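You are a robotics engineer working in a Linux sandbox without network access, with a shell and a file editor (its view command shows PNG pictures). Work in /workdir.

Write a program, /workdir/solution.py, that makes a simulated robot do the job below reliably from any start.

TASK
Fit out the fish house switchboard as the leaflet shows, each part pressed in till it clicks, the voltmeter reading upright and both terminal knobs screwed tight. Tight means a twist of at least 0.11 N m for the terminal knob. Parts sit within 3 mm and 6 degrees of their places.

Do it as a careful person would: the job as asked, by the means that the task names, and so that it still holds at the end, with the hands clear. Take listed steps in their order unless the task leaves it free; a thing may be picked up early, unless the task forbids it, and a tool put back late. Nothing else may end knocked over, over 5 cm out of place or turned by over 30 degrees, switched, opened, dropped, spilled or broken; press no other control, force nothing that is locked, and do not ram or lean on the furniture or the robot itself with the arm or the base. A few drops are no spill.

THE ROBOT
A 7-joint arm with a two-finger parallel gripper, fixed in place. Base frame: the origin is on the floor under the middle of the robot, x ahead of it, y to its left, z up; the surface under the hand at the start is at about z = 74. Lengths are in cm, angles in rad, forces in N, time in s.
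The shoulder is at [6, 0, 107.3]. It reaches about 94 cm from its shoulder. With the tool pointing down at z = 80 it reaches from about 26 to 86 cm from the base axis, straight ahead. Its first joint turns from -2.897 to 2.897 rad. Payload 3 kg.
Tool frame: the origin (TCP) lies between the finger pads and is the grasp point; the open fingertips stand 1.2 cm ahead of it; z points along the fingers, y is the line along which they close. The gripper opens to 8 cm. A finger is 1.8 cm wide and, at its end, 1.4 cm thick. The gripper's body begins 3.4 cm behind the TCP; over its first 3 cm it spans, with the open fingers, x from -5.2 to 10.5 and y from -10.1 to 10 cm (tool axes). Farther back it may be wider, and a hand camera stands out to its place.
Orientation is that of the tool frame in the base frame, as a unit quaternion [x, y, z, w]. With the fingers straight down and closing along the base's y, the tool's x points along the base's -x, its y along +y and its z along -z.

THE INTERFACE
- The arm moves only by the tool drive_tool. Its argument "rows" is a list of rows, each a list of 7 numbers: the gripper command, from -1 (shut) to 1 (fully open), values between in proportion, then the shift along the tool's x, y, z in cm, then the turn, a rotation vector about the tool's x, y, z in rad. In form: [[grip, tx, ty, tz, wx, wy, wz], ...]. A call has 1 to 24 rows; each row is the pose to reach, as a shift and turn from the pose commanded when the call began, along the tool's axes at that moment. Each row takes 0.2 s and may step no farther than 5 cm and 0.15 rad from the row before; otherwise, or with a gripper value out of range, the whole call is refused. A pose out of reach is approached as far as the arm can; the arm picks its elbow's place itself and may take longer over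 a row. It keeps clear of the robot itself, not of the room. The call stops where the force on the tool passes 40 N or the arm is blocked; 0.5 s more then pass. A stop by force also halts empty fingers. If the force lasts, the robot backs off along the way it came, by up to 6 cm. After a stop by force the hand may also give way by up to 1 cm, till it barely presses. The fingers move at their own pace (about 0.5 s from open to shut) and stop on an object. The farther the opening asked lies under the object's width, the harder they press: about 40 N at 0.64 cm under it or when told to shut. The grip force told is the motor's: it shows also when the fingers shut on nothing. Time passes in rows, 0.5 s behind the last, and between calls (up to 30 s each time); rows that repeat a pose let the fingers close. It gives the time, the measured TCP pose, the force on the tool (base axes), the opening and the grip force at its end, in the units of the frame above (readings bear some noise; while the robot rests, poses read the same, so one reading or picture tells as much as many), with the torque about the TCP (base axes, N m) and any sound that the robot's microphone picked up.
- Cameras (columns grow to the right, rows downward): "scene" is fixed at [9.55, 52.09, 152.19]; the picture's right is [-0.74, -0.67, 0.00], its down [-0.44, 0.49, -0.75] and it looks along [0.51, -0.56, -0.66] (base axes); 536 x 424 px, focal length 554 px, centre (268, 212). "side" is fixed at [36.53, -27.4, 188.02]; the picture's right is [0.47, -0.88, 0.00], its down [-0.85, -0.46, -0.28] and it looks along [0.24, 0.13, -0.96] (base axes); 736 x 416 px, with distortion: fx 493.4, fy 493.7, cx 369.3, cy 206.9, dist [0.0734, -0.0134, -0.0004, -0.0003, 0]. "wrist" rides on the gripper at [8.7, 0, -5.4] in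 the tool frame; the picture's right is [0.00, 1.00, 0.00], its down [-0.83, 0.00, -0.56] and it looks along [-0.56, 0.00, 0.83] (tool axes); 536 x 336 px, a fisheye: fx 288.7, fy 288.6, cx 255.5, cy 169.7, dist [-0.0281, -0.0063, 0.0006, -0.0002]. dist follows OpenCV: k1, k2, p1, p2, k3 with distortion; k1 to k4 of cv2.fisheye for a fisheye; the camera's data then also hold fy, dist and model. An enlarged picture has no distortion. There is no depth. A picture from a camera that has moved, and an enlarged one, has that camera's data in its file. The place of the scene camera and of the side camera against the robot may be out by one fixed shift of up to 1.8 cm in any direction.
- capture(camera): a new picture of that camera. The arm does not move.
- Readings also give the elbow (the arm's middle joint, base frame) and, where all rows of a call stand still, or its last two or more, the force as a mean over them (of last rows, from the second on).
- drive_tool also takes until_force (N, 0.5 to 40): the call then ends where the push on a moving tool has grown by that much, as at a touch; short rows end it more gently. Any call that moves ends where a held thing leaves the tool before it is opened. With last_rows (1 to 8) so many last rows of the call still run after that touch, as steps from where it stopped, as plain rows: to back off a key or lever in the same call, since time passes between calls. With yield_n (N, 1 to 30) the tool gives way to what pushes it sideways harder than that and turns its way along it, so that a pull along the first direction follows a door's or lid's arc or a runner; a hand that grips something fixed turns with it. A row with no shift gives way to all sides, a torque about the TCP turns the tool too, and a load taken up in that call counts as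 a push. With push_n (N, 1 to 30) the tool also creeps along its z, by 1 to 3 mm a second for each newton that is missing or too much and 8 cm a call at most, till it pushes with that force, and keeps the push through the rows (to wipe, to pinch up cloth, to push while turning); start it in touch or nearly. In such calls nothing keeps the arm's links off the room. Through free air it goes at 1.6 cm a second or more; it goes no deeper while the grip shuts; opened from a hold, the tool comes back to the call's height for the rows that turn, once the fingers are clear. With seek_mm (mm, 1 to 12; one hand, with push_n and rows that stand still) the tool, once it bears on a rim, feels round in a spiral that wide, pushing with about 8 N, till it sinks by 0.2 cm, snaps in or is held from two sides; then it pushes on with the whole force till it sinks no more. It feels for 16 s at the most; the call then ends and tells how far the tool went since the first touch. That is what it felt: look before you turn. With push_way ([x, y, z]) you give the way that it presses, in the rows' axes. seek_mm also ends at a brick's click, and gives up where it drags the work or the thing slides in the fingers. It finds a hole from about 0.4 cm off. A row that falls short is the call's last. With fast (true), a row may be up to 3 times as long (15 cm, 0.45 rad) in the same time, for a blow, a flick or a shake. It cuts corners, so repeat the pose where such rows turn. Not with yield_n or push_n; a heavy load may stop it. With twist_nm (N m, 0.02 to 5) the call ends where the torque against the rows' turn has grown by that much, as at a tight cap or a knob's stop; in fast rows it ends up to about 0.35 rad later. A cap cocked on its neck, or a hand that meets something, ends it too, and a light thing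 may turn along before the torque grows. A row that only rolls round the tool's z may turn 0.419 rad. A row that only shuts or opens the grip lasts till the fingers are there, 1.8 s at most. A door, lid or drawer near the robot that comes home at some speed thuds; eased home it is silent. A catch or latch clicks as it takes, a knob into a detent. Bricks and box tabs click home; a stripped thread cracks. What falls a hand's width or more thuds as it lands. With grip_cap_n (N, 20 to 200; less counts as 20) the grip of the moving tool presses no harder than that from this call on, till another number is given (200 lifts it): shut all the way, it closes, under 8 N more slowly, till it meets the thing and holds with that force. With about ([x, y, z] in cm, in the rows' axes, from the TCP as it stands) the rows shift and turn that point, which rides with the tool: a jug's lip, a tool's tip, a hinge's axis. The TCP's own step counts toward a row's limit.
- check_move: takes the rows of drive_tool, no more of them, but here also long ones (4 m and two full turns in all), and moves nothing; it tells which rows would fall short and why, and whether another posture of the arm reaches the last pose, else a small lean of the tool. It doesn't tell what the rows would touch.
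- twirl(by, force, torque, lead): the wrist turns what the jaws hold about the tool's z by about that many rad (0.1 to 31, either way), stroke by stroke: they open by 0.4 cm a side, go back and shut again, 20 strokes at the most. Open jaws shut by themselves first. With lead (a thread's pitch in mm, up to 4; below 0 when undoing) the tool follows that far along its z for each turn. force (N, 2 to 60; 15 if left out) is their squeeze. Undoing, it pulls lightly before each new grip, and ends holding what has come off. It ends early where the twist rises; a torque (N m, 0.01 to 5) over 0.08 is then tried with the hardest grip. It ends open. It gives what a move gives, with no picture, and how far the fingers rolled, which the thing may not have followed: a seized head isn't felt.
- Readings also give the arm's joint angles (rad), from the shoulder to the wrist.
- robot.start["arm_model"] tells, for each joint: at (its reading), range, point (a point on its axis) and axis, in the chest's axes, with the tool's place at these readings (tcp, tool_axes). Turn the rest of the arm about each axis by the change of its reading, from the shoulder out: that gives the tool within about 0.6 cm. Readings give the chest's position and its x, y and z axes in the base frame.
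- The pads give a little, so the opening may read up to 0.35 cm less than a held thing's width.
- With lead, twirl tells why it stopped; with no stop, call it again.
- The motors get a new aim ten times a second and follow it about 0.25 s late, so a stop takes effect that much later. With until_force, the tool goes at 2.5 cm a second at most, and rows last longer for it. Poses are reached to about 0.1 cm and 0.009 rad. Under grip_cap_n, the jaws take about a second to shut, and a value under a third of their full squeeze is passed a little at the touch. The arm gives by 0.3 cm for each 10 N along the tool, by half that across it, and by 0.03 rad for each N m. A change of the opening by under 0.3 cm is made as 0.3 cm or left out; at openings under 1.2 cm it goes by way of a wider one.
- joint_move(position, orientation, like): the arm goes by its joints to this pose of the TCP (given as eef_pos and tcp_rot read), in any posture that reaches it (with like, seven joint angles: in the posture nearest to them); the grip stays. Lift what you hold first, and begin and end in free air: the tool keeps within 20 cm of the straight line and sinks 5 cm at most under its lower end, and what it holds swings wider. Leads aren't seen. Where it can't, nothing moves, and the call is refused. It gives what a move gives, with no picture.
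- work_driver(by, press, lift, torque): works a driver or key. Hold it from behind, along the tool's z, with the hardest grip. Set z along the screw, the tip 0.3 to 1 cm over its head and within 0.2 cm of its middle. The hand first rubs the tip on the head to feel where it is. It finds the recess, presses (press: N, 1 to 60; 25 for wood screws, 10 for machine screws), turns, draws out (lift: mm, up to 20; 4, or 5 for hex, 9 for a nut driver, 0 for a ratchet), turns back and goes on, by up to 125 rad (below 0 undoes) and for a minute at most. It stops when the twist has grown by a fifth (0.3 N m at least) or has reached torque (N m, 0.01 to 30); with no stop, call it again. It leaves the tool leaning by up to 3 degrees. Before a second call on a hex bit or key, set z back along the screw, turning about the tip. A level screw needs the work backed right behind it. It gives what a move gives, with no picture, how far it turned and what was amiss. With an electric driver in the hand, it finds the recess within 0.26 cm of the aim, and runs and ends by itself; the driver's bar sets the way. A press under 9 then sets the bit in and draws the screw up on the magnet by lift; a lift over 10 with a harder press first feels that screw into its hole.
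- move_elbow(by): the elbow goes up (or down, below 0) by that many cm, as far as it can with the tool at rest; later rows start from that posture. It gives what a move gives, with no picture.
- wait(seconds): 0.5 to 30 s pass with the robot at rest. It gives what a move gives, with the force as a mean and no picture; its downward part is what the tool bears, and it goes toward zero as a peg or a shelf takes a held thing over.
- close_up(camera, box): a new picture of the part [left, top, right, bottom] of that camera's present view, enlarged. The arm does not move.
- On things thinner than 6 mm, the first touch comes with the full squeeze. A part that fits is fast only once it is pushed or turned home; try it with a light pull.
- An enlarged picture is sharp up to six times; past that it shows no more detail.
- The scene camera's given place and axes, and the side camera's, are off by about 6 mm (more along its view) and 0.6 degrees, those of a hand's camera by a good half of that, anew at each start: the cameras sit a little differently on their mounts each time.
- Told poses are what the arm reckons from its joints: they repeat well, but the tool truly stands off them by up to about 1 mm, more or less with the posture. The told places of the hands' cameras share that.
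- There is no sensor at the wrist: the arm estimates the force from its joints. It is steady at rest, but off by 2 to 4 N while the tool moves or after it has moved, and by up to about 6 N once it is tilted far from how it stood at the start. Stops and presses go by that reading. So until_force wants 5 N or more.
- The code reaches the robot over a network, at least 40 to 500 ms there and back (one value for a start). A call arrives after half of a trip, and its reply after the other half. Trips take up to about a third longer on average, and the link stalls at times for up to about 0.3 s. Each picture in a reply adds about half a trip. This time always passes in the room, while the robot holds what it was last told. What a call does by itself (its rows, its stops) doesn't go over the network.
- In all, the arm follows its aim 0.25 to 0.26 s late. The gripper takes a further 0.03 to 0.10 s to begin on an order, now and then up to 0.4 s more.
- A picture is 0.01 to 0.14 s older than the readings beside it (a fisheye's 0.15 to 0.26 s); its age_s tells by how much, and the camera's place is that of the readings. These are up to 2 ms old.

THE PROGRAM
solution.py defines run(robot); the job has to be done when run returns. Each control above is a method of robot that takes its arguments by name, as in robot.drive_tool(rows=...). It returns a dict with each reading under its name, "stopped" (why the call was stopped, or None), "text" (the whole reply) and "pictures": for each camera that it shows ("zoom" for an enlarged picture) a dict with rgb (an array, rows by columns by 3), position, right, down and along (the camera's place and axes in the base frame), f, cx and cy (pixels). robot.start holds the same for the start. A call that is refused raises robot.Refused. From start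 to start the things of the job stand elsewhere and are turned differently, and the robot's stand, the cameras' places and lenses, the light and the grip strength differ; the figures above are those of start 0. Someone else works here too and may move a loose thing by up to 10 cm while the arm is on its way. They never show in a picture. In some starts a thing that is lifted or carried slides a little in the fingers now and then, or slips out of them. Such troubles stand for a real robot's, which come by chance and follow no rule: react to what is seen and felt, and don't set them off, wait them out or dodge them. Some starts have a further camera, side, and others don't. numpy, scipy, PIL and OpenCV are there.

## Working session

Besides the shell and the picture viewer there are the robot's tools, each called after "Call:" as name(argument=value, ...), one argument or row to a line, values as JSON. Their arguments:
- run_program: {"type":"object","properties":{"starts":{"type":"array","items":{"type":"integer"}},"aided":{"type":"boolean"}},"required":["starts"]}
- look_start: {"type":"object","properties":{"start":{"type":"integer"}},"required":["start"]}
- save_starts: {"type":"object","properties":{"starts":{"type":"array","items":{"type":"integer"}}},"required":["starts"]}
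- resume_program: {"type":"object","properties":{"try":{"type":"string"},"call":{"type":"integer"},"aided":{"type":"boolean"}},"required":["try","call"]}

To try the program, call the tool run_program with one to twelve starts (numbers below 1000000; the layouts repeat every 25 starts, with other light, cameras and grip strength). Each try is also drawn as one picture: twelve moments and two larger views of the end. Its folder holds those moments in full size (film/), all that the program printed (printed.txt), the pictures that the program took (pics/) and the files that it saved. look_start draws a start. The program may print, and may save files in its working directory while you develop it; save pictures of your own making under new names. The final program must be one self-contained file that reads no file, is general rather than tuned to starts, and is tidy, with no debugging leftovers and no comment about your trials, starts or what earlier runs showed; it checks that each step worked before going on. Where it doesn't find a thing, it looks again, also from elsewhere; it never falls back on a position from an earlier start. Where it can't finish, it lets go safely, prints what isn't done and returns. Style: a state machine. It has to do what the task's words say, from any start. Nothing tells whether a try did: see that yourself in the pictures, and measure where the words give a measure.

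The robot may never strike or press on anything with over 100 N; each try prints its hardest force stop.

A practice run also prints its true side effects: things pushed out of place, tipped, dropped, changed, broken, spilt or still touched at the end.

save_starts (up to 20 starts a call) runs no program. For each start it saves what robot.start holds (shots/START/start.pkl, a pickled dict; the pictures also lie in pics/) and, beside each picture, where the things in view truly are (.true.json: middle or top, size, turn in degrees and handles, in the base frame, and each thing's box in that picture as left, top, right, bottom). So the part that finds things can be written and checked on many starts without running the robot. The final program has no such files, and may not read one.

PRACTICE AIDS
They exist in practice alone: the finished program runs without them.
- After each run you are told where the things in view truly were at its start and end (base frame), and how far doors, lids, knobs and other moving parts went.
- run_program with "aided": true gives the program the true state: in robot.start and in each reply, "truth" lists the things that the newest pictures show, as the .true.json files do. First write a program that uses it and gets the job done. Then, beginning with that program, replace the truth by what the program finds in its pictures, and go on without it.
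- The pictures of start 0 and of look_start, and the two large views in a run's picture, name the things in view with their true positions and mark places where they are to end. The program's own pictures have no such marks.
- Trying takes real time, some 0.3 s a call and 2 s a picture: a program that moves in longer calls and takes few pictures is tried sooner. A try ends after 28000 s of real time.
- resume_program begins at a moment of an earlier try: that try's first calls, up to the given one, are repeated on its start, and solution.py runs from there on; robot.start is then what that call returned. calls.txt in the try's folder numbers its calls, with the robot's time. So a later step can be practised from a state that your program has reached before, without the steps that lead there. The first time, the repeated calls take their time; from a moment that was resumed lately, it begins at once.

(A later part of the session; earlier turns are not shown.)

View /workdir/tmp/a.png

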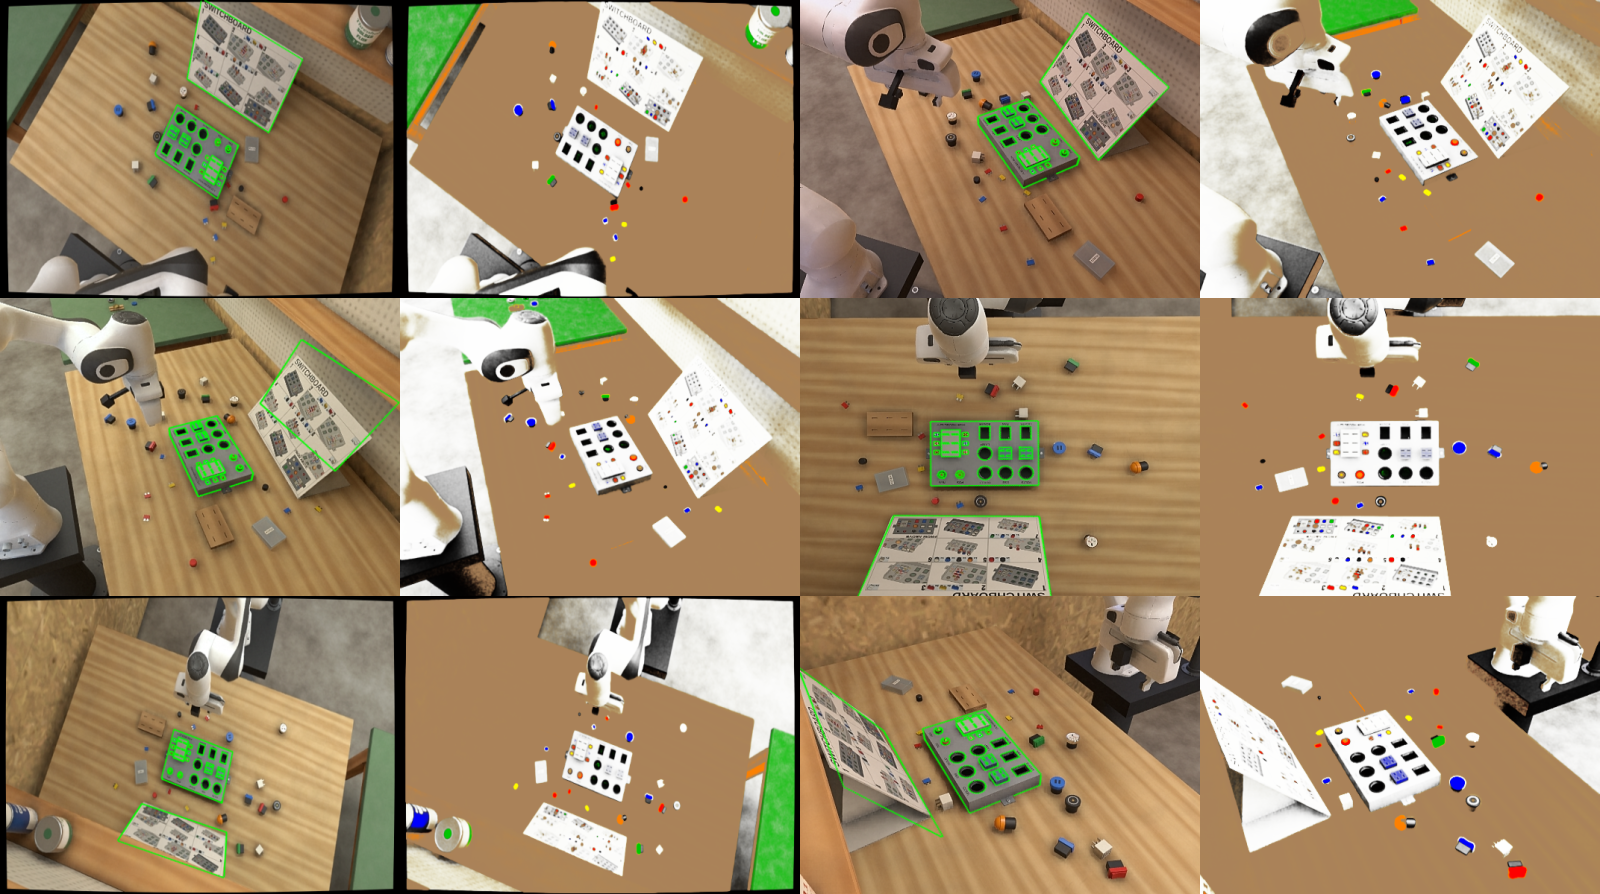

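```bash
cd /workdir; ls -la . src exp tmp runs; wc -l src/*.py
```

```text
.:
total 56
drwxr-xr-x  9 agent agent  4096 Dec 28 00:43 .
drwxr-xr-x 22 root  root   4096 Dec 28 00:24 ..
drwxr-xr-x  2 agent agent  4096 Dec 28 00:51 exp
drwxr-xr-x  2 agent agent  4096 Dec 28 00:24 pics
drwxr-xr-x 10 agent agent  4096 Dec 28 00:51 runs
drwxr-xr-x 27 agent agent  4096 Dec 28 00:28 shots
-rw-r--r--  1 agent agent 13711 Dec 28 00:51 solution.py
drwxr-xr-x  2 agent agent  4096 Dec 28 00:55 src
drwxr-xr-x  3 agent agent  4096 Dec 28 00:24 start0
drwxr-xr-x  2 agent agent  4096 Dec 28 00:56 tmp

exp:
total 32
drwxr-xr-x 2 agent agent 4096 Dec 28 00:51 .
drwxr-xr-x 9 agent agent 4096 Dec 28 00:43 ..
-rw-r--r-- 1 agent agent 2579 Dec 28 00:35 base.py
-rw-r--r-- 1 agent agent 1551 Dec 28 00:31 e1.py
-rw-r--r-- 1 agent agent  475 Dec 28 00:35 e2.py
-rw-r--r-- 1 agent agent 1193 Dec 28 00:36 e3.py
-rw-r--r-- 1 agent agent 1187 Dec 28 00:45 e4.py
-rw-r--r-- 1 agent agent  758 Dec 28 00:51 e5.py

runs:
total 40
drwxr-xr-x 10 agent agent 4096 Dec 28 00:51 .
drwxr-xr-x  9 agent agent 4096 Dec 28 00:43 ..
drwxr-xr-x  4 agent agent 4096 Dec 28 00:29 003_start0
drwxr-xr-x  4 agent agent 4096 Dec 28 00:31 004_start0
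drwxr-xr-x  4 agent agent 4096 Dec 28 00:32 005_start0
drwxr-xr-x  4 agent agent 4096 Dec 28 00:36 006_start0
drwxr-xr-x  4 agent agent 4096 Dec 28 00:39 007_start6
drwxr-xr-x  4 agent agent 4096 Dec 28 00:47 008_start0
drwxr-xr-x  4 agent agent 4096 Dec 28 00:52 009_start1
drwxr-xr-x  4 agent agent 4096 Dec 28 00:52 009_start2

src:
total 52
drwxr-xr-x 2 agent agent  4096 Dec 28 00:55 .
drwxr-xr-x 9 agent agent  4096 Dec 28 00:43 ..
-rw-r--r-- 1 agent agent  5497 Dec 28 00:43 a_geom.py
-rw-r--r-- 1 agent agent  9668 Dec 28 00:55 b_models.py
-rw-r--r-- 1 agent agent 16103 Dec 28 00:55 c_vision.py
-rw-r--r-- 1 agent agent  4877 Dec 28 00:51 d_arm.py

tmp:
total 11500
drwxr-xr-x 2 agent agent    4096 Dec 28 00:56 .
drwxr-xr-x 9 agent agent    4096 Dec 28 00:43 ..
-rw-r--r-- 1 agent agent 1805930 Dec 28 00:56 a.png
-rw-r--r-- 1 agent agent  868786 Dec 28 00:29 b.png
-rw-r--r-- 1 agent agent    1232 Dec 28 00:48 board0.pkl
-rw-r--r-- 1 agent agent    4172 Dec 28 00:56 boards.pkl
-rw-r--r-- 1 agent agent     864 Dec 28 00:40 ik0.py
-rw-r--r-- 1 agent agent     811 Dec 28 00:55 lib.py
-rw-r--r-- 1 agent agent 3197422 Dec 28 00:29 m0.png
-rw-r--r-- 1 agent agent 3253689 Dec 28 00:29 m1.png
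-rw-r--r-- 1 agent agent 2574712 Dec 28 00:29 m2.png
-rw-r--r-- 1 agent agent    2864 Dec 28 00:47 mb.py
-rw-r--r-- 1 agent agent    5219 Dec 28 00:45 meas.py
-rw-r--r-- 1 agent agent     614 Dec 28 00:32 mont.py
-rw-r--r-- 1 agent agent    4422 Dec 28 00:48 mp.py
-rw-r--r-- 1 agent agent    1673 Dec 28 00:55 t1.py
-rw-r--r-- 1 agent agent    1320 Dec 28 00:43 tri.py
-rw-r--r-- 1 agent agent     845 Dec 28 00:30 truths.py
  152 src/a_geom.py
  192 src/b_models.py
  326 src/c_vision.py
   95 src/d_arm.py
  765 total
```

```bash
cd /workdir; cat src/a_geom.py src/b_models.py
```

```text
"""Fits out the fish house switchboard in the leaflet's order.

Lengths are in cm and poses are 4 x 4 matrices. Everything is found with the wrist
camera, by laying known shapes over its pictures.
"""
import itertools
import re
from dataclasses import dataclass, field

import cv2
import numpy as np
from scipy import ndimage
from scipy.spatial.transform import Rotation

X, Y, Z = np.eye(3)


# ---------------------------------------------------------------- poses

def pose(place=(0, 0, 0), axes=None):
    out = np.eye(4)
    out[:3, 3] = place
    if axes is not None:
        out[:3, :3] = axes
    return out


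def turn(axis, degrees):
    return pose(axes=Rotation.from_rotvec(np.asarray(axis, float) * np.radians(degrees)).as_matrix())


def nudge(six):
    """The pose given by a shift and a rotation vector."""
    return pose(six[:3], Rotation.from_rotvec(six[3:]).as_matrix())


def as_six(transform):
    return np.r_[transform[:3, 3], Rotation.from_matrix(transform[:3, :3]).as_rotvec()]


def inverse(transform):
    back = transform[:3, :3].T
    return pose(-back @ transform[:3, 3], back)


def apply(transform, points):
    return np.asarray(points, float) @ transform[:3, :3].T + transform[:3, 3]


def raised(transform, by):
    return pose(by * Z) @ transform


def unit(vectors):
    return vectors / np.maximum(np.linalg.norm(vectors, axis=-1, keepdims=True), 1e-12)


def heading(vector):
    return np.degrees(np.arctan2(vector[1], vector[0]))


def wrapped(degrees):
    return (degrees + 180) % 360 - 180


def angle_between(a, b):
    return np.degrees(np.arccos(np.clip(unit(a) @ unit(b), -1, 1)))


# ---------------------------------------------------------------- solids

class Solid:
    """A convex body of one paint: a stack of rings with equally many corners."""

    def __init__(self, rings, paint, fillet=0.0):
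        rings = np.asarray(rings, float)
        self.rings, self.paint, self.fillet = rings, paint, fillet
        levels, corners = rings.shape[:2]
        self.points = rings.reshape(-1, 3)
        self.middle = self.points.mean(0)
        self.radius = np.linalg.norm(self.points - self.middle, axis=1).max()
        onward = np.roll(rings, -1, axis=1)
        sides = np.cross(onward[:-1] - rings[:-1], rings[1:] - rings[:-1]).reshape(-1, 3)
        cap = np.cross(rings[0], onward[0]).sum(0)
        normals = unit(np.vstack([sides, cap, cap]))
        anchors = np.vstack([rings[:-1].reshape(-1, 3), rings[0, 0], rings[-1, 0]])
        self.normals = normals * np.sign(((anchors - self.middle) * normals).sum(1))[:, None]
        self.offsets = (anchors * self.normals).sum(1)

        index = np.arange(levels * corners).reshape(levels, corners)
        walls = index[:-1]
        below = np.vstack([np.full(corners, len(sides)), walls])
        above = np.vstack([walls, np.full(corners, len(sides) + 1)])
        around = np.stack([index, np.roll(index, -1, 1), below, above], -1)
        upward = np.stack([walls, index[1:], np.roll(walls, 1, 1), walls], -1)
        self.is_print = np.linalg.norm(rings[-1].mean(0) - rings[0].mean(0)) < 0.02
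        self.edges = around[-1] if self.is_print else np.vstack([around.reshape(-1, 4), upward.reshape(-1, 4)])

    def moved(self, transform, paint=None):
        return Solid(apply(transform, self.rings), paint or self.paint, self.fillet)

    def hit(self, origin, rays):
        """How far each ray runs before it enters the body (infinite for a miss)."""
        out = np.full(len(rays), np.inf)
        gap = self.middle - origin
        near = gap @ gap - (rays @ gap) ** 2 < self.radius ** 2
        slope = rays[near] @ self.normals.T
        reach = (self.offsets - self.normals @ origin) / np.where(np.abs(slope) < 1e-9, 1e-9, slope)
        enter = np.where(slope <= -1e-9, reach, -np.inf).max(1)
        leave = np.where(slope > -1e-9, reach, np.inf).min(1)
        out[near] = np.where((enter < leave) & (enter > 0), enter, np.inf)
        return out

    def distance(self, points):
        """Distance of the points from the nearest face's plane, below zero inside."""
        return (points @ self.normals.T - self.offsets).max(-1)


def prism(outline, low, high, paint, fillet=0.0):
    outline = np.asarray(outline, float)
    return Solid([np.c_[outline, np.full(len(outline), z)] for z in (low, high)], paint, fillet)


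def box(at, size, low, high, paint, fillet=0.0):
    return prism(np.add(at, np.multiply([(-1, -1), (1, -1), (1, 1), (-1, 1)], size) / 2), low, high, paint, fillet)


def lathe(at, profile, paint, corners=32):
    """A round body from its (radius, height) pairs."""
    angles = np.arange(corners) * 2 * np.pi / corners
    circle = np.c_[np.cos(angles), np.sin(angles)]
    return Solid([np.c_[np.add(at, r * circle), np.full(corners, z)] for r, z in profile], paint)


def patch(at, size, height, paint):
    """A flat print: a rectangle, or a disc where the size is one number."""
    if np.ndim(size) == 0:
        return lathe(at, [(size / 2, height), (size / 2, height + 0.004)], paint)
    return box(at, size, height, height + 0.004, paint)


def moved(solids, transform, paint=None):
    return [solid.moved(transform, paint) for solid in solids]


def cast(solids, origin, rays):
    """For each ray, the index of the first solid that it meets (or -1) and the distance."""
    depths = np.array([solid.hit(origin, rays) for solid in solids])
    depth = depths.min(0)
    return np.where(np.isfinite(depth), depths.argmin(0), -1), depth


# ---------------------------------------------------------------- the things

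# The board's frame lies in the middle of its top, x to the right and y up as its print reads.
BOARD_SIZE, BOARD_HEIGHT = (30.0, 19.0), 4.2
COLUMNS, ROUND_ROW, RELAY_ROW, ROCKER_ROW = (-11.5, -5.8, -0.1), 5.8, 0.0, -6.0
FUSE_BLOCK = (9.3, -3.0)
FUSE_SLOTS = [(FUSE_BLOCK[0] + dx, FUSE_BLOCK[1] + dy) for dy in (2.6, 0, -2.6) for dx in (-1.25, 1.25)]
FUSE_COLOURS = ("red", "yellow", "blue", "red", "yellow", "blue")
STUDS = {"red": (6.8, 6.2), "dark": (11.8, 6.2)}
RIM_HEIGHT, SOCKET_HEIGHT, STUD_FOOT, STUD_TOP = 0.2, 1.4, 0.8, 1.7
FOUR = [(a, b) for a in (-1, 1) for b in (-1, 1)]


def board_solids():
    solids = [box((0, 0), BOARD_SIZE, -BOARD_HEIGHT, 0, "grey")]
    solids += [box((side * 16.1, 0), (2.2, 3.0), -BOARD_HEIGHT, 0.7 - BOARD_HEIGHT, "any") for side in (-1, 1)]
    for at in [(x, ROUND_ROW) for x in COLUMNS] + [(COLUMNS[2], RELAY_ROW)]:
        solids.append(lathe(at, [(2.0, 0), (2.0, RIM_HEIGHT)], "dark"))
    solids += [box((x, ROCKER_ROW), (2.9, 3.9), 0, RIM_HEIGHT, "dark") for x in COLUMNS]
    for x in COLUMNS[:2]:
        solids.append(box((x, RELAY_ROW), (3.4, 3.4), 0, SOCKET_HEIGHT, "slate"))
        solids += [patch((x + 0.8 * a, RELAY_ROW + 0.8 * b), (0.97, 0.38), SOCKET_HEIGHT, "recess") for a, b in FOUR]
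    solids += [box(FUSE_BLOCK, (5.0, 7.8), 0, 0.38, "dark"), box(FUSE_BLOCK, (5.0, 7.8), 0.38, SOCKET_HEIGHT, "white")]
    for (x, y), colour in zip(FUSE_SLOTS, FUSE_COLOURS):
        solids.append(patch((x, y), (1.7, 0.33), SOCKET_HEIGHT, "recess"))
        solids.append(patch((x + np.sign(x - FUSE_BLOCK[0]) * 2.75, y), (1.6, 1.2), 0, colour + " print"))
    for colour, at in STUDS.items():
        solids.append(lathe(at, [(1.09, 0), (1.09, STUD_FOOT - 0.1), (0.99, STUD_FOOT)], colour))
        solids.append(patch(at, 1.2, STUD_FOOT, "brass"))
        solids.append(lathe(at, [(0.3, STUD_FOOT), (0.3, STUD_TOP)], "any", 12))
    return solids


BOARD = board_solids()

# The rack's frame lies in the middle of its top.
RACK_HEIGHT = 1.8
RACK_SLOTS = [(x, y) for y in (-1.8, 1.8) for x in (-4.2, 0, 4.2)]
RACK = ([box((0, 0), (12.8, 7.2), -RACK_HEIGHT, 0, "timber")]
        + [patch(at, (1.64, 0.17), 0, "slit") for at in RACK_SLOTS])

# The leaflet's frame lies in the middle of its foot, on the bench, y pointing away from its reader.
LEAFLET_SIZE, LEAFLET_LEAN = (42.0, 30.0), 28.0
LEAFLET = [box((0, LEAFLET_SIZE[1] / 2), LEAFLET_SIZE, -0.3, 0, "paper").moved(turn(X, 90 - LEAFLET_LEAN))]
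EASEL = Solid([[(x, 0, 0), (x, 15, 0), (x, 15, 28.2)] for x in (-21.0, 21.0)], "any")
BACK_WALL = box((0, 30), (400, 20), -5, 100, "any")
SHELF = box((0, 25), (400, 28), 33, 100, "any")


@dataclass(frozen=True, eq=False)
class Grip:
    """A way to hold a part: the line along which the jaws close, the spot and the width there."""
    axis: np.ndarray
    height: float
    width: float
    span: float


@dataclass(eq=False)
class Kind:
    """A sort of part. Its frame lies in the face that it is seated on, z pointing out of the board."""
    name: str
    family: str
    colour: str
    solids: list
    grips: list
    lying: list
    repeat: float
    points: np.ndarray = field(init=False)
    rests: list = field(init=False)

    def __post_init__(self):
        self.points = np.vstack([solid.points for solid in self.solids if not solid.is_print])
        self.middle = (self.points.min(0) + self.points.max(0)) / 2
        self.radius = np.linalg.norm(self.points - self.middle, axis=1).max()
        self.depth = -self.points[:, 2].min()
        self.top = self.points[:, 2].max()
        self.is_round = self.family in ("round", "knob")
        self.rests = [self.settled(attitude) for attitude in [np.eye(4)] + self.lying]

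    def settled(self, attitude):
        """The pose in which the part, turned like that, rests on z = 0 with its middle over the origin."""
        shift = -apply(attitude, self.middle)
        shift[2] = -apply(attitude, self.points)[:, 2].min()
        return pose(shift) @ attitude


def blade(at, width, length, thickness):
    half, tip = width / 2, 0.12
    outline = [(-half, 0), (-half, tip - length), (tip - half, -length),
               (half - tip, -length), (half, tip - length), (half, 0)]
    return prism(outline, -thickness / 2, thickness / 2, "metal").moved(pose((*at, 0)) @ turn(X, 90))


def all_round(height, width, span):
    return [Grip(turn(Z, angle)[:3, 0], height, width, span) for angle in range(0, 180, 15)]


UPSIDE_DOWN = turn(X, 180)


def fuse(colour):
    solids = [box((0, 0), (1.85, 0.46), 0, 1.02, colour, 0.04), box((0, 0), (1.9, 0.5), 1.02, 1.23, colour, 0.04)]
    solids += [blade((side * 0.465, 0), 0.52, 0.65, 0.065) for side in (-1, 1)]
    return Kind(colour + " fuse", "fuse", colour, solids, [Grip(X, 0.62, 1.88, 1.2), Grip(Y, 0.62, 0.48, 1.2)],
                [turn(X, 89), turn(Y, 90), UPSIDE_DOWN], 180)


def relay():
    solids = [box((0, 0), (2.8, 2.8), 0, 2.5, "ivory", 0.12)]
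    solids += [blade((0.8 * a, 0.8 * b), 0.63, 1.1, 0.08) for a, b in FOUR]
    solids += [patch((0, side * 1.05), (2.5, 0.2), 2.5, "ink") for side in (-1, 1)]
    return Kind("relay", "relay", "pale", solids, [Grip(X, 1.4, 2.8, 2.2), Grip(Y, 1.4, 2.8, 2.2)],
                [turn(Y, 90), turn(X, 90), UPSIDE_DOWN], 180)


def rocker(colour):
    solids = [box((0, 0), (2.02, 3.02), -2.0, 0, "dark", 0.12), box((0, 0), (2.5, 3.5), 0, 0.85, colour, 0.1)]
    for side in (-1, 1):
        wedge = [(0, 0.85), (side * 1.39, 0.85), (side * 1.39, 1.29), (0, 1.0)]
        solids.append(prism(wedge, -0.94, 0.94, colour).moved(turn(Z, 90) @ turn(X, 90)))
    return Kind(colour + " rocker", "rocker", colour, solids, [Grip(X, 0.42, 2.5, 0.85), Grip(Y, 0.42, 3.5, 0.85)],
                [turn(Y, 82.8), turn(X, 82.8), UPSIDE_DOWN], 180)


def round_part(name, colour, head_paint, face, repeat):
    solids = [lathe((0, 0), [(1.26, -2.6), (1.42, -2.44), (1.42, 0)], "dark"),
              lathe((0, 0), [(1.8, 0), (1.8, 0.88), (1.68, 1.0)], head_paint)] + face
    lying = [turn(Y, 81.1)] + ([UPSIDE_DOWN] if name != "lamp" else [])
    return Kind(name, "round", colour, solids, all_round(0.45, 3.6, 0.9), lying, repeat)


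def dial():
    pivot = pose((0, -0.19, 0))
    marks = [patch((0, 0), 3.0, 1.0, "white"),
             prism([(-0.11, -1.18), (0.11, -1.18), (0.21, -0.37), (-0.21, -0.37)], 1.004, 1.008, "ink")]
    marks += [patch((0, 1.22), (0.08, 0.27), 1.004, "ink").moved(pivot @ turn(Z, a)) for a in (-61, -30, 0, 30, 61)]
    return marks + [patch((0, 0.58), (0.09, 1.16), 1.008, "red print").moved(pivot @ turn(Z, 69))]


def knob(colour):
    solids = [lathe((0, 0), [(1.0, 0), (1.0, 1.58), (0.81, 1.79)], colour), patch((0, 0), 1.0, -0.004, "brass")]
    solids[1] = solids[1].moved(pose((0, 0, -0.004)) @ UPSIDE_DOWN)
    name = "red knob" if colour == "red" else "black knob"
    return Kind(name, "knob", colour, solids, all_round(0.85, 2.0, 1.4), [turn(Y, 90), UPSIDE_DOWN], 0)


FUSES = {colour: fuse(colour) for colour in ("red", "yellow", "blue")}
ROCKERS = {colour: rocker(colour) for colour in ("green", "blue", "red")}
KNOBS = {colour: knob(colour) for colour in STUDS}
RELAY = relay()
COVER = Kind("fuse cover", "cover", "pale",
             [box((0, 0), (5.66, 8.46), 0, 2.4, "clear", 0.05), patch((0, 0), (2.8, 1.0), 2.4, "white")],
             [Grip(X, 1.5, 5.66, 1.8)], [turn(Y, 90), turn(X, 90)], 180)
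VOLTMETER = round_part("voltmeter", "pale", "chrome", dial(), 360)
CHARGER = round_part("USB charger", "blue", "blue",
                     [patch((0, side * 0.45), (1.27, 0.48), 1.0, "ink") for side in (-1, 1)], 180)
OUTLET = round_part("power outlet", "dark", "dark",
                    [patch((0, 0), 2.39, 1.0, "metal"), patch((0, 0), 2.08, 1.004, "dark"),
                     patch((0, 0), 0.5, 1.008, "brass")], 0)
LAMP = round_part("lamp", "orange", "orange",
                  [lathe((0, 0), [(1.5 * np.cos(a), 1.0 + 1.12 * np.sin(a)) for a in np.radians([0, 20, 40, 60, 78])],
                         "orange", 24)], 0)

# The leaflet's steps in their order: each part with its place on the board.
STEPS = ([(FUSES[colour], pose((*at, SOCKET_HEIGHT))) for at, colour in zip(FUSE_SLOTS, FUSE_COLOURS)]
         + [(COVER, pose((*FUSE_BLOCK, 0.4)))]
         + [(KNOBS[colour], pose((*at, STUD_FOOT))) for colour, at in STUDS.items()]
         + [(kind, pose((x, ROUND_ROW, RIM_HEIGHT))) for kind, x in zip((VOLTMETER, CHARGER, OUTLET), COLUMNS)]
         + [(LAMP, pose((COLUMNS[2], RELAY_ROW, RIM_HEIGHT)))]
         + [(RELAY, pose((x, RELAY_ROW, SOCKET_HEIGHT))) for x in COLUMNS[:2]]
         + [(kind, pose((x, ROCKER_ROW, RIM_HEIGHT))) for kind, x in zip(ROCKERS.values(), COLUMNS)])
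KINDS = list(dict.fromkeys(kind for kind, _ in STEPS))

# The hand, in the tool's frame.
FULL_OPENING, TIP, PAD_HALF = 8.0, 1.2, 0.9
CAMERA_MOUNT = pose((8.66, 0, -5.32)) @ turn(Y, -34.16) @ turn(Z, 90)
HAND_BODY = [box((0, 0), (4.0, 20.2), -6.5, -3.4, "any"), box((0, 0), (6.2, 20.4), -12.0, -6.5, "any"),
             box((-4.0, 0), (2.5, 3.6), -9.8, -5.6, "any"),
             box((0, 0), (3.1, 3.1), -2.6, 0.05, "any").moved(CAMERA_MOUNT),
             box((0, 0), (8.0, 1.8), -0.8, 0.8, "any").moved(pose((5.8, 0, -9.0)) @ turn(Y, -30))]


def fingers(opening, grown=0.0):
    solids = []
    for side in (-1, 1):
        for inner, outer, half, back, front in ((0, 1.45, PAD_HALF, -0.9, TIP), (0.7, 2.7, 1.05, -3.4, -0.9)):
            solids.append(box((0, side * (opening + inner + outer) / 2), np.add((2 * half, outer - inner), 2 * grown),
                              back - grown, front + grown, "any"))
    return solids
```

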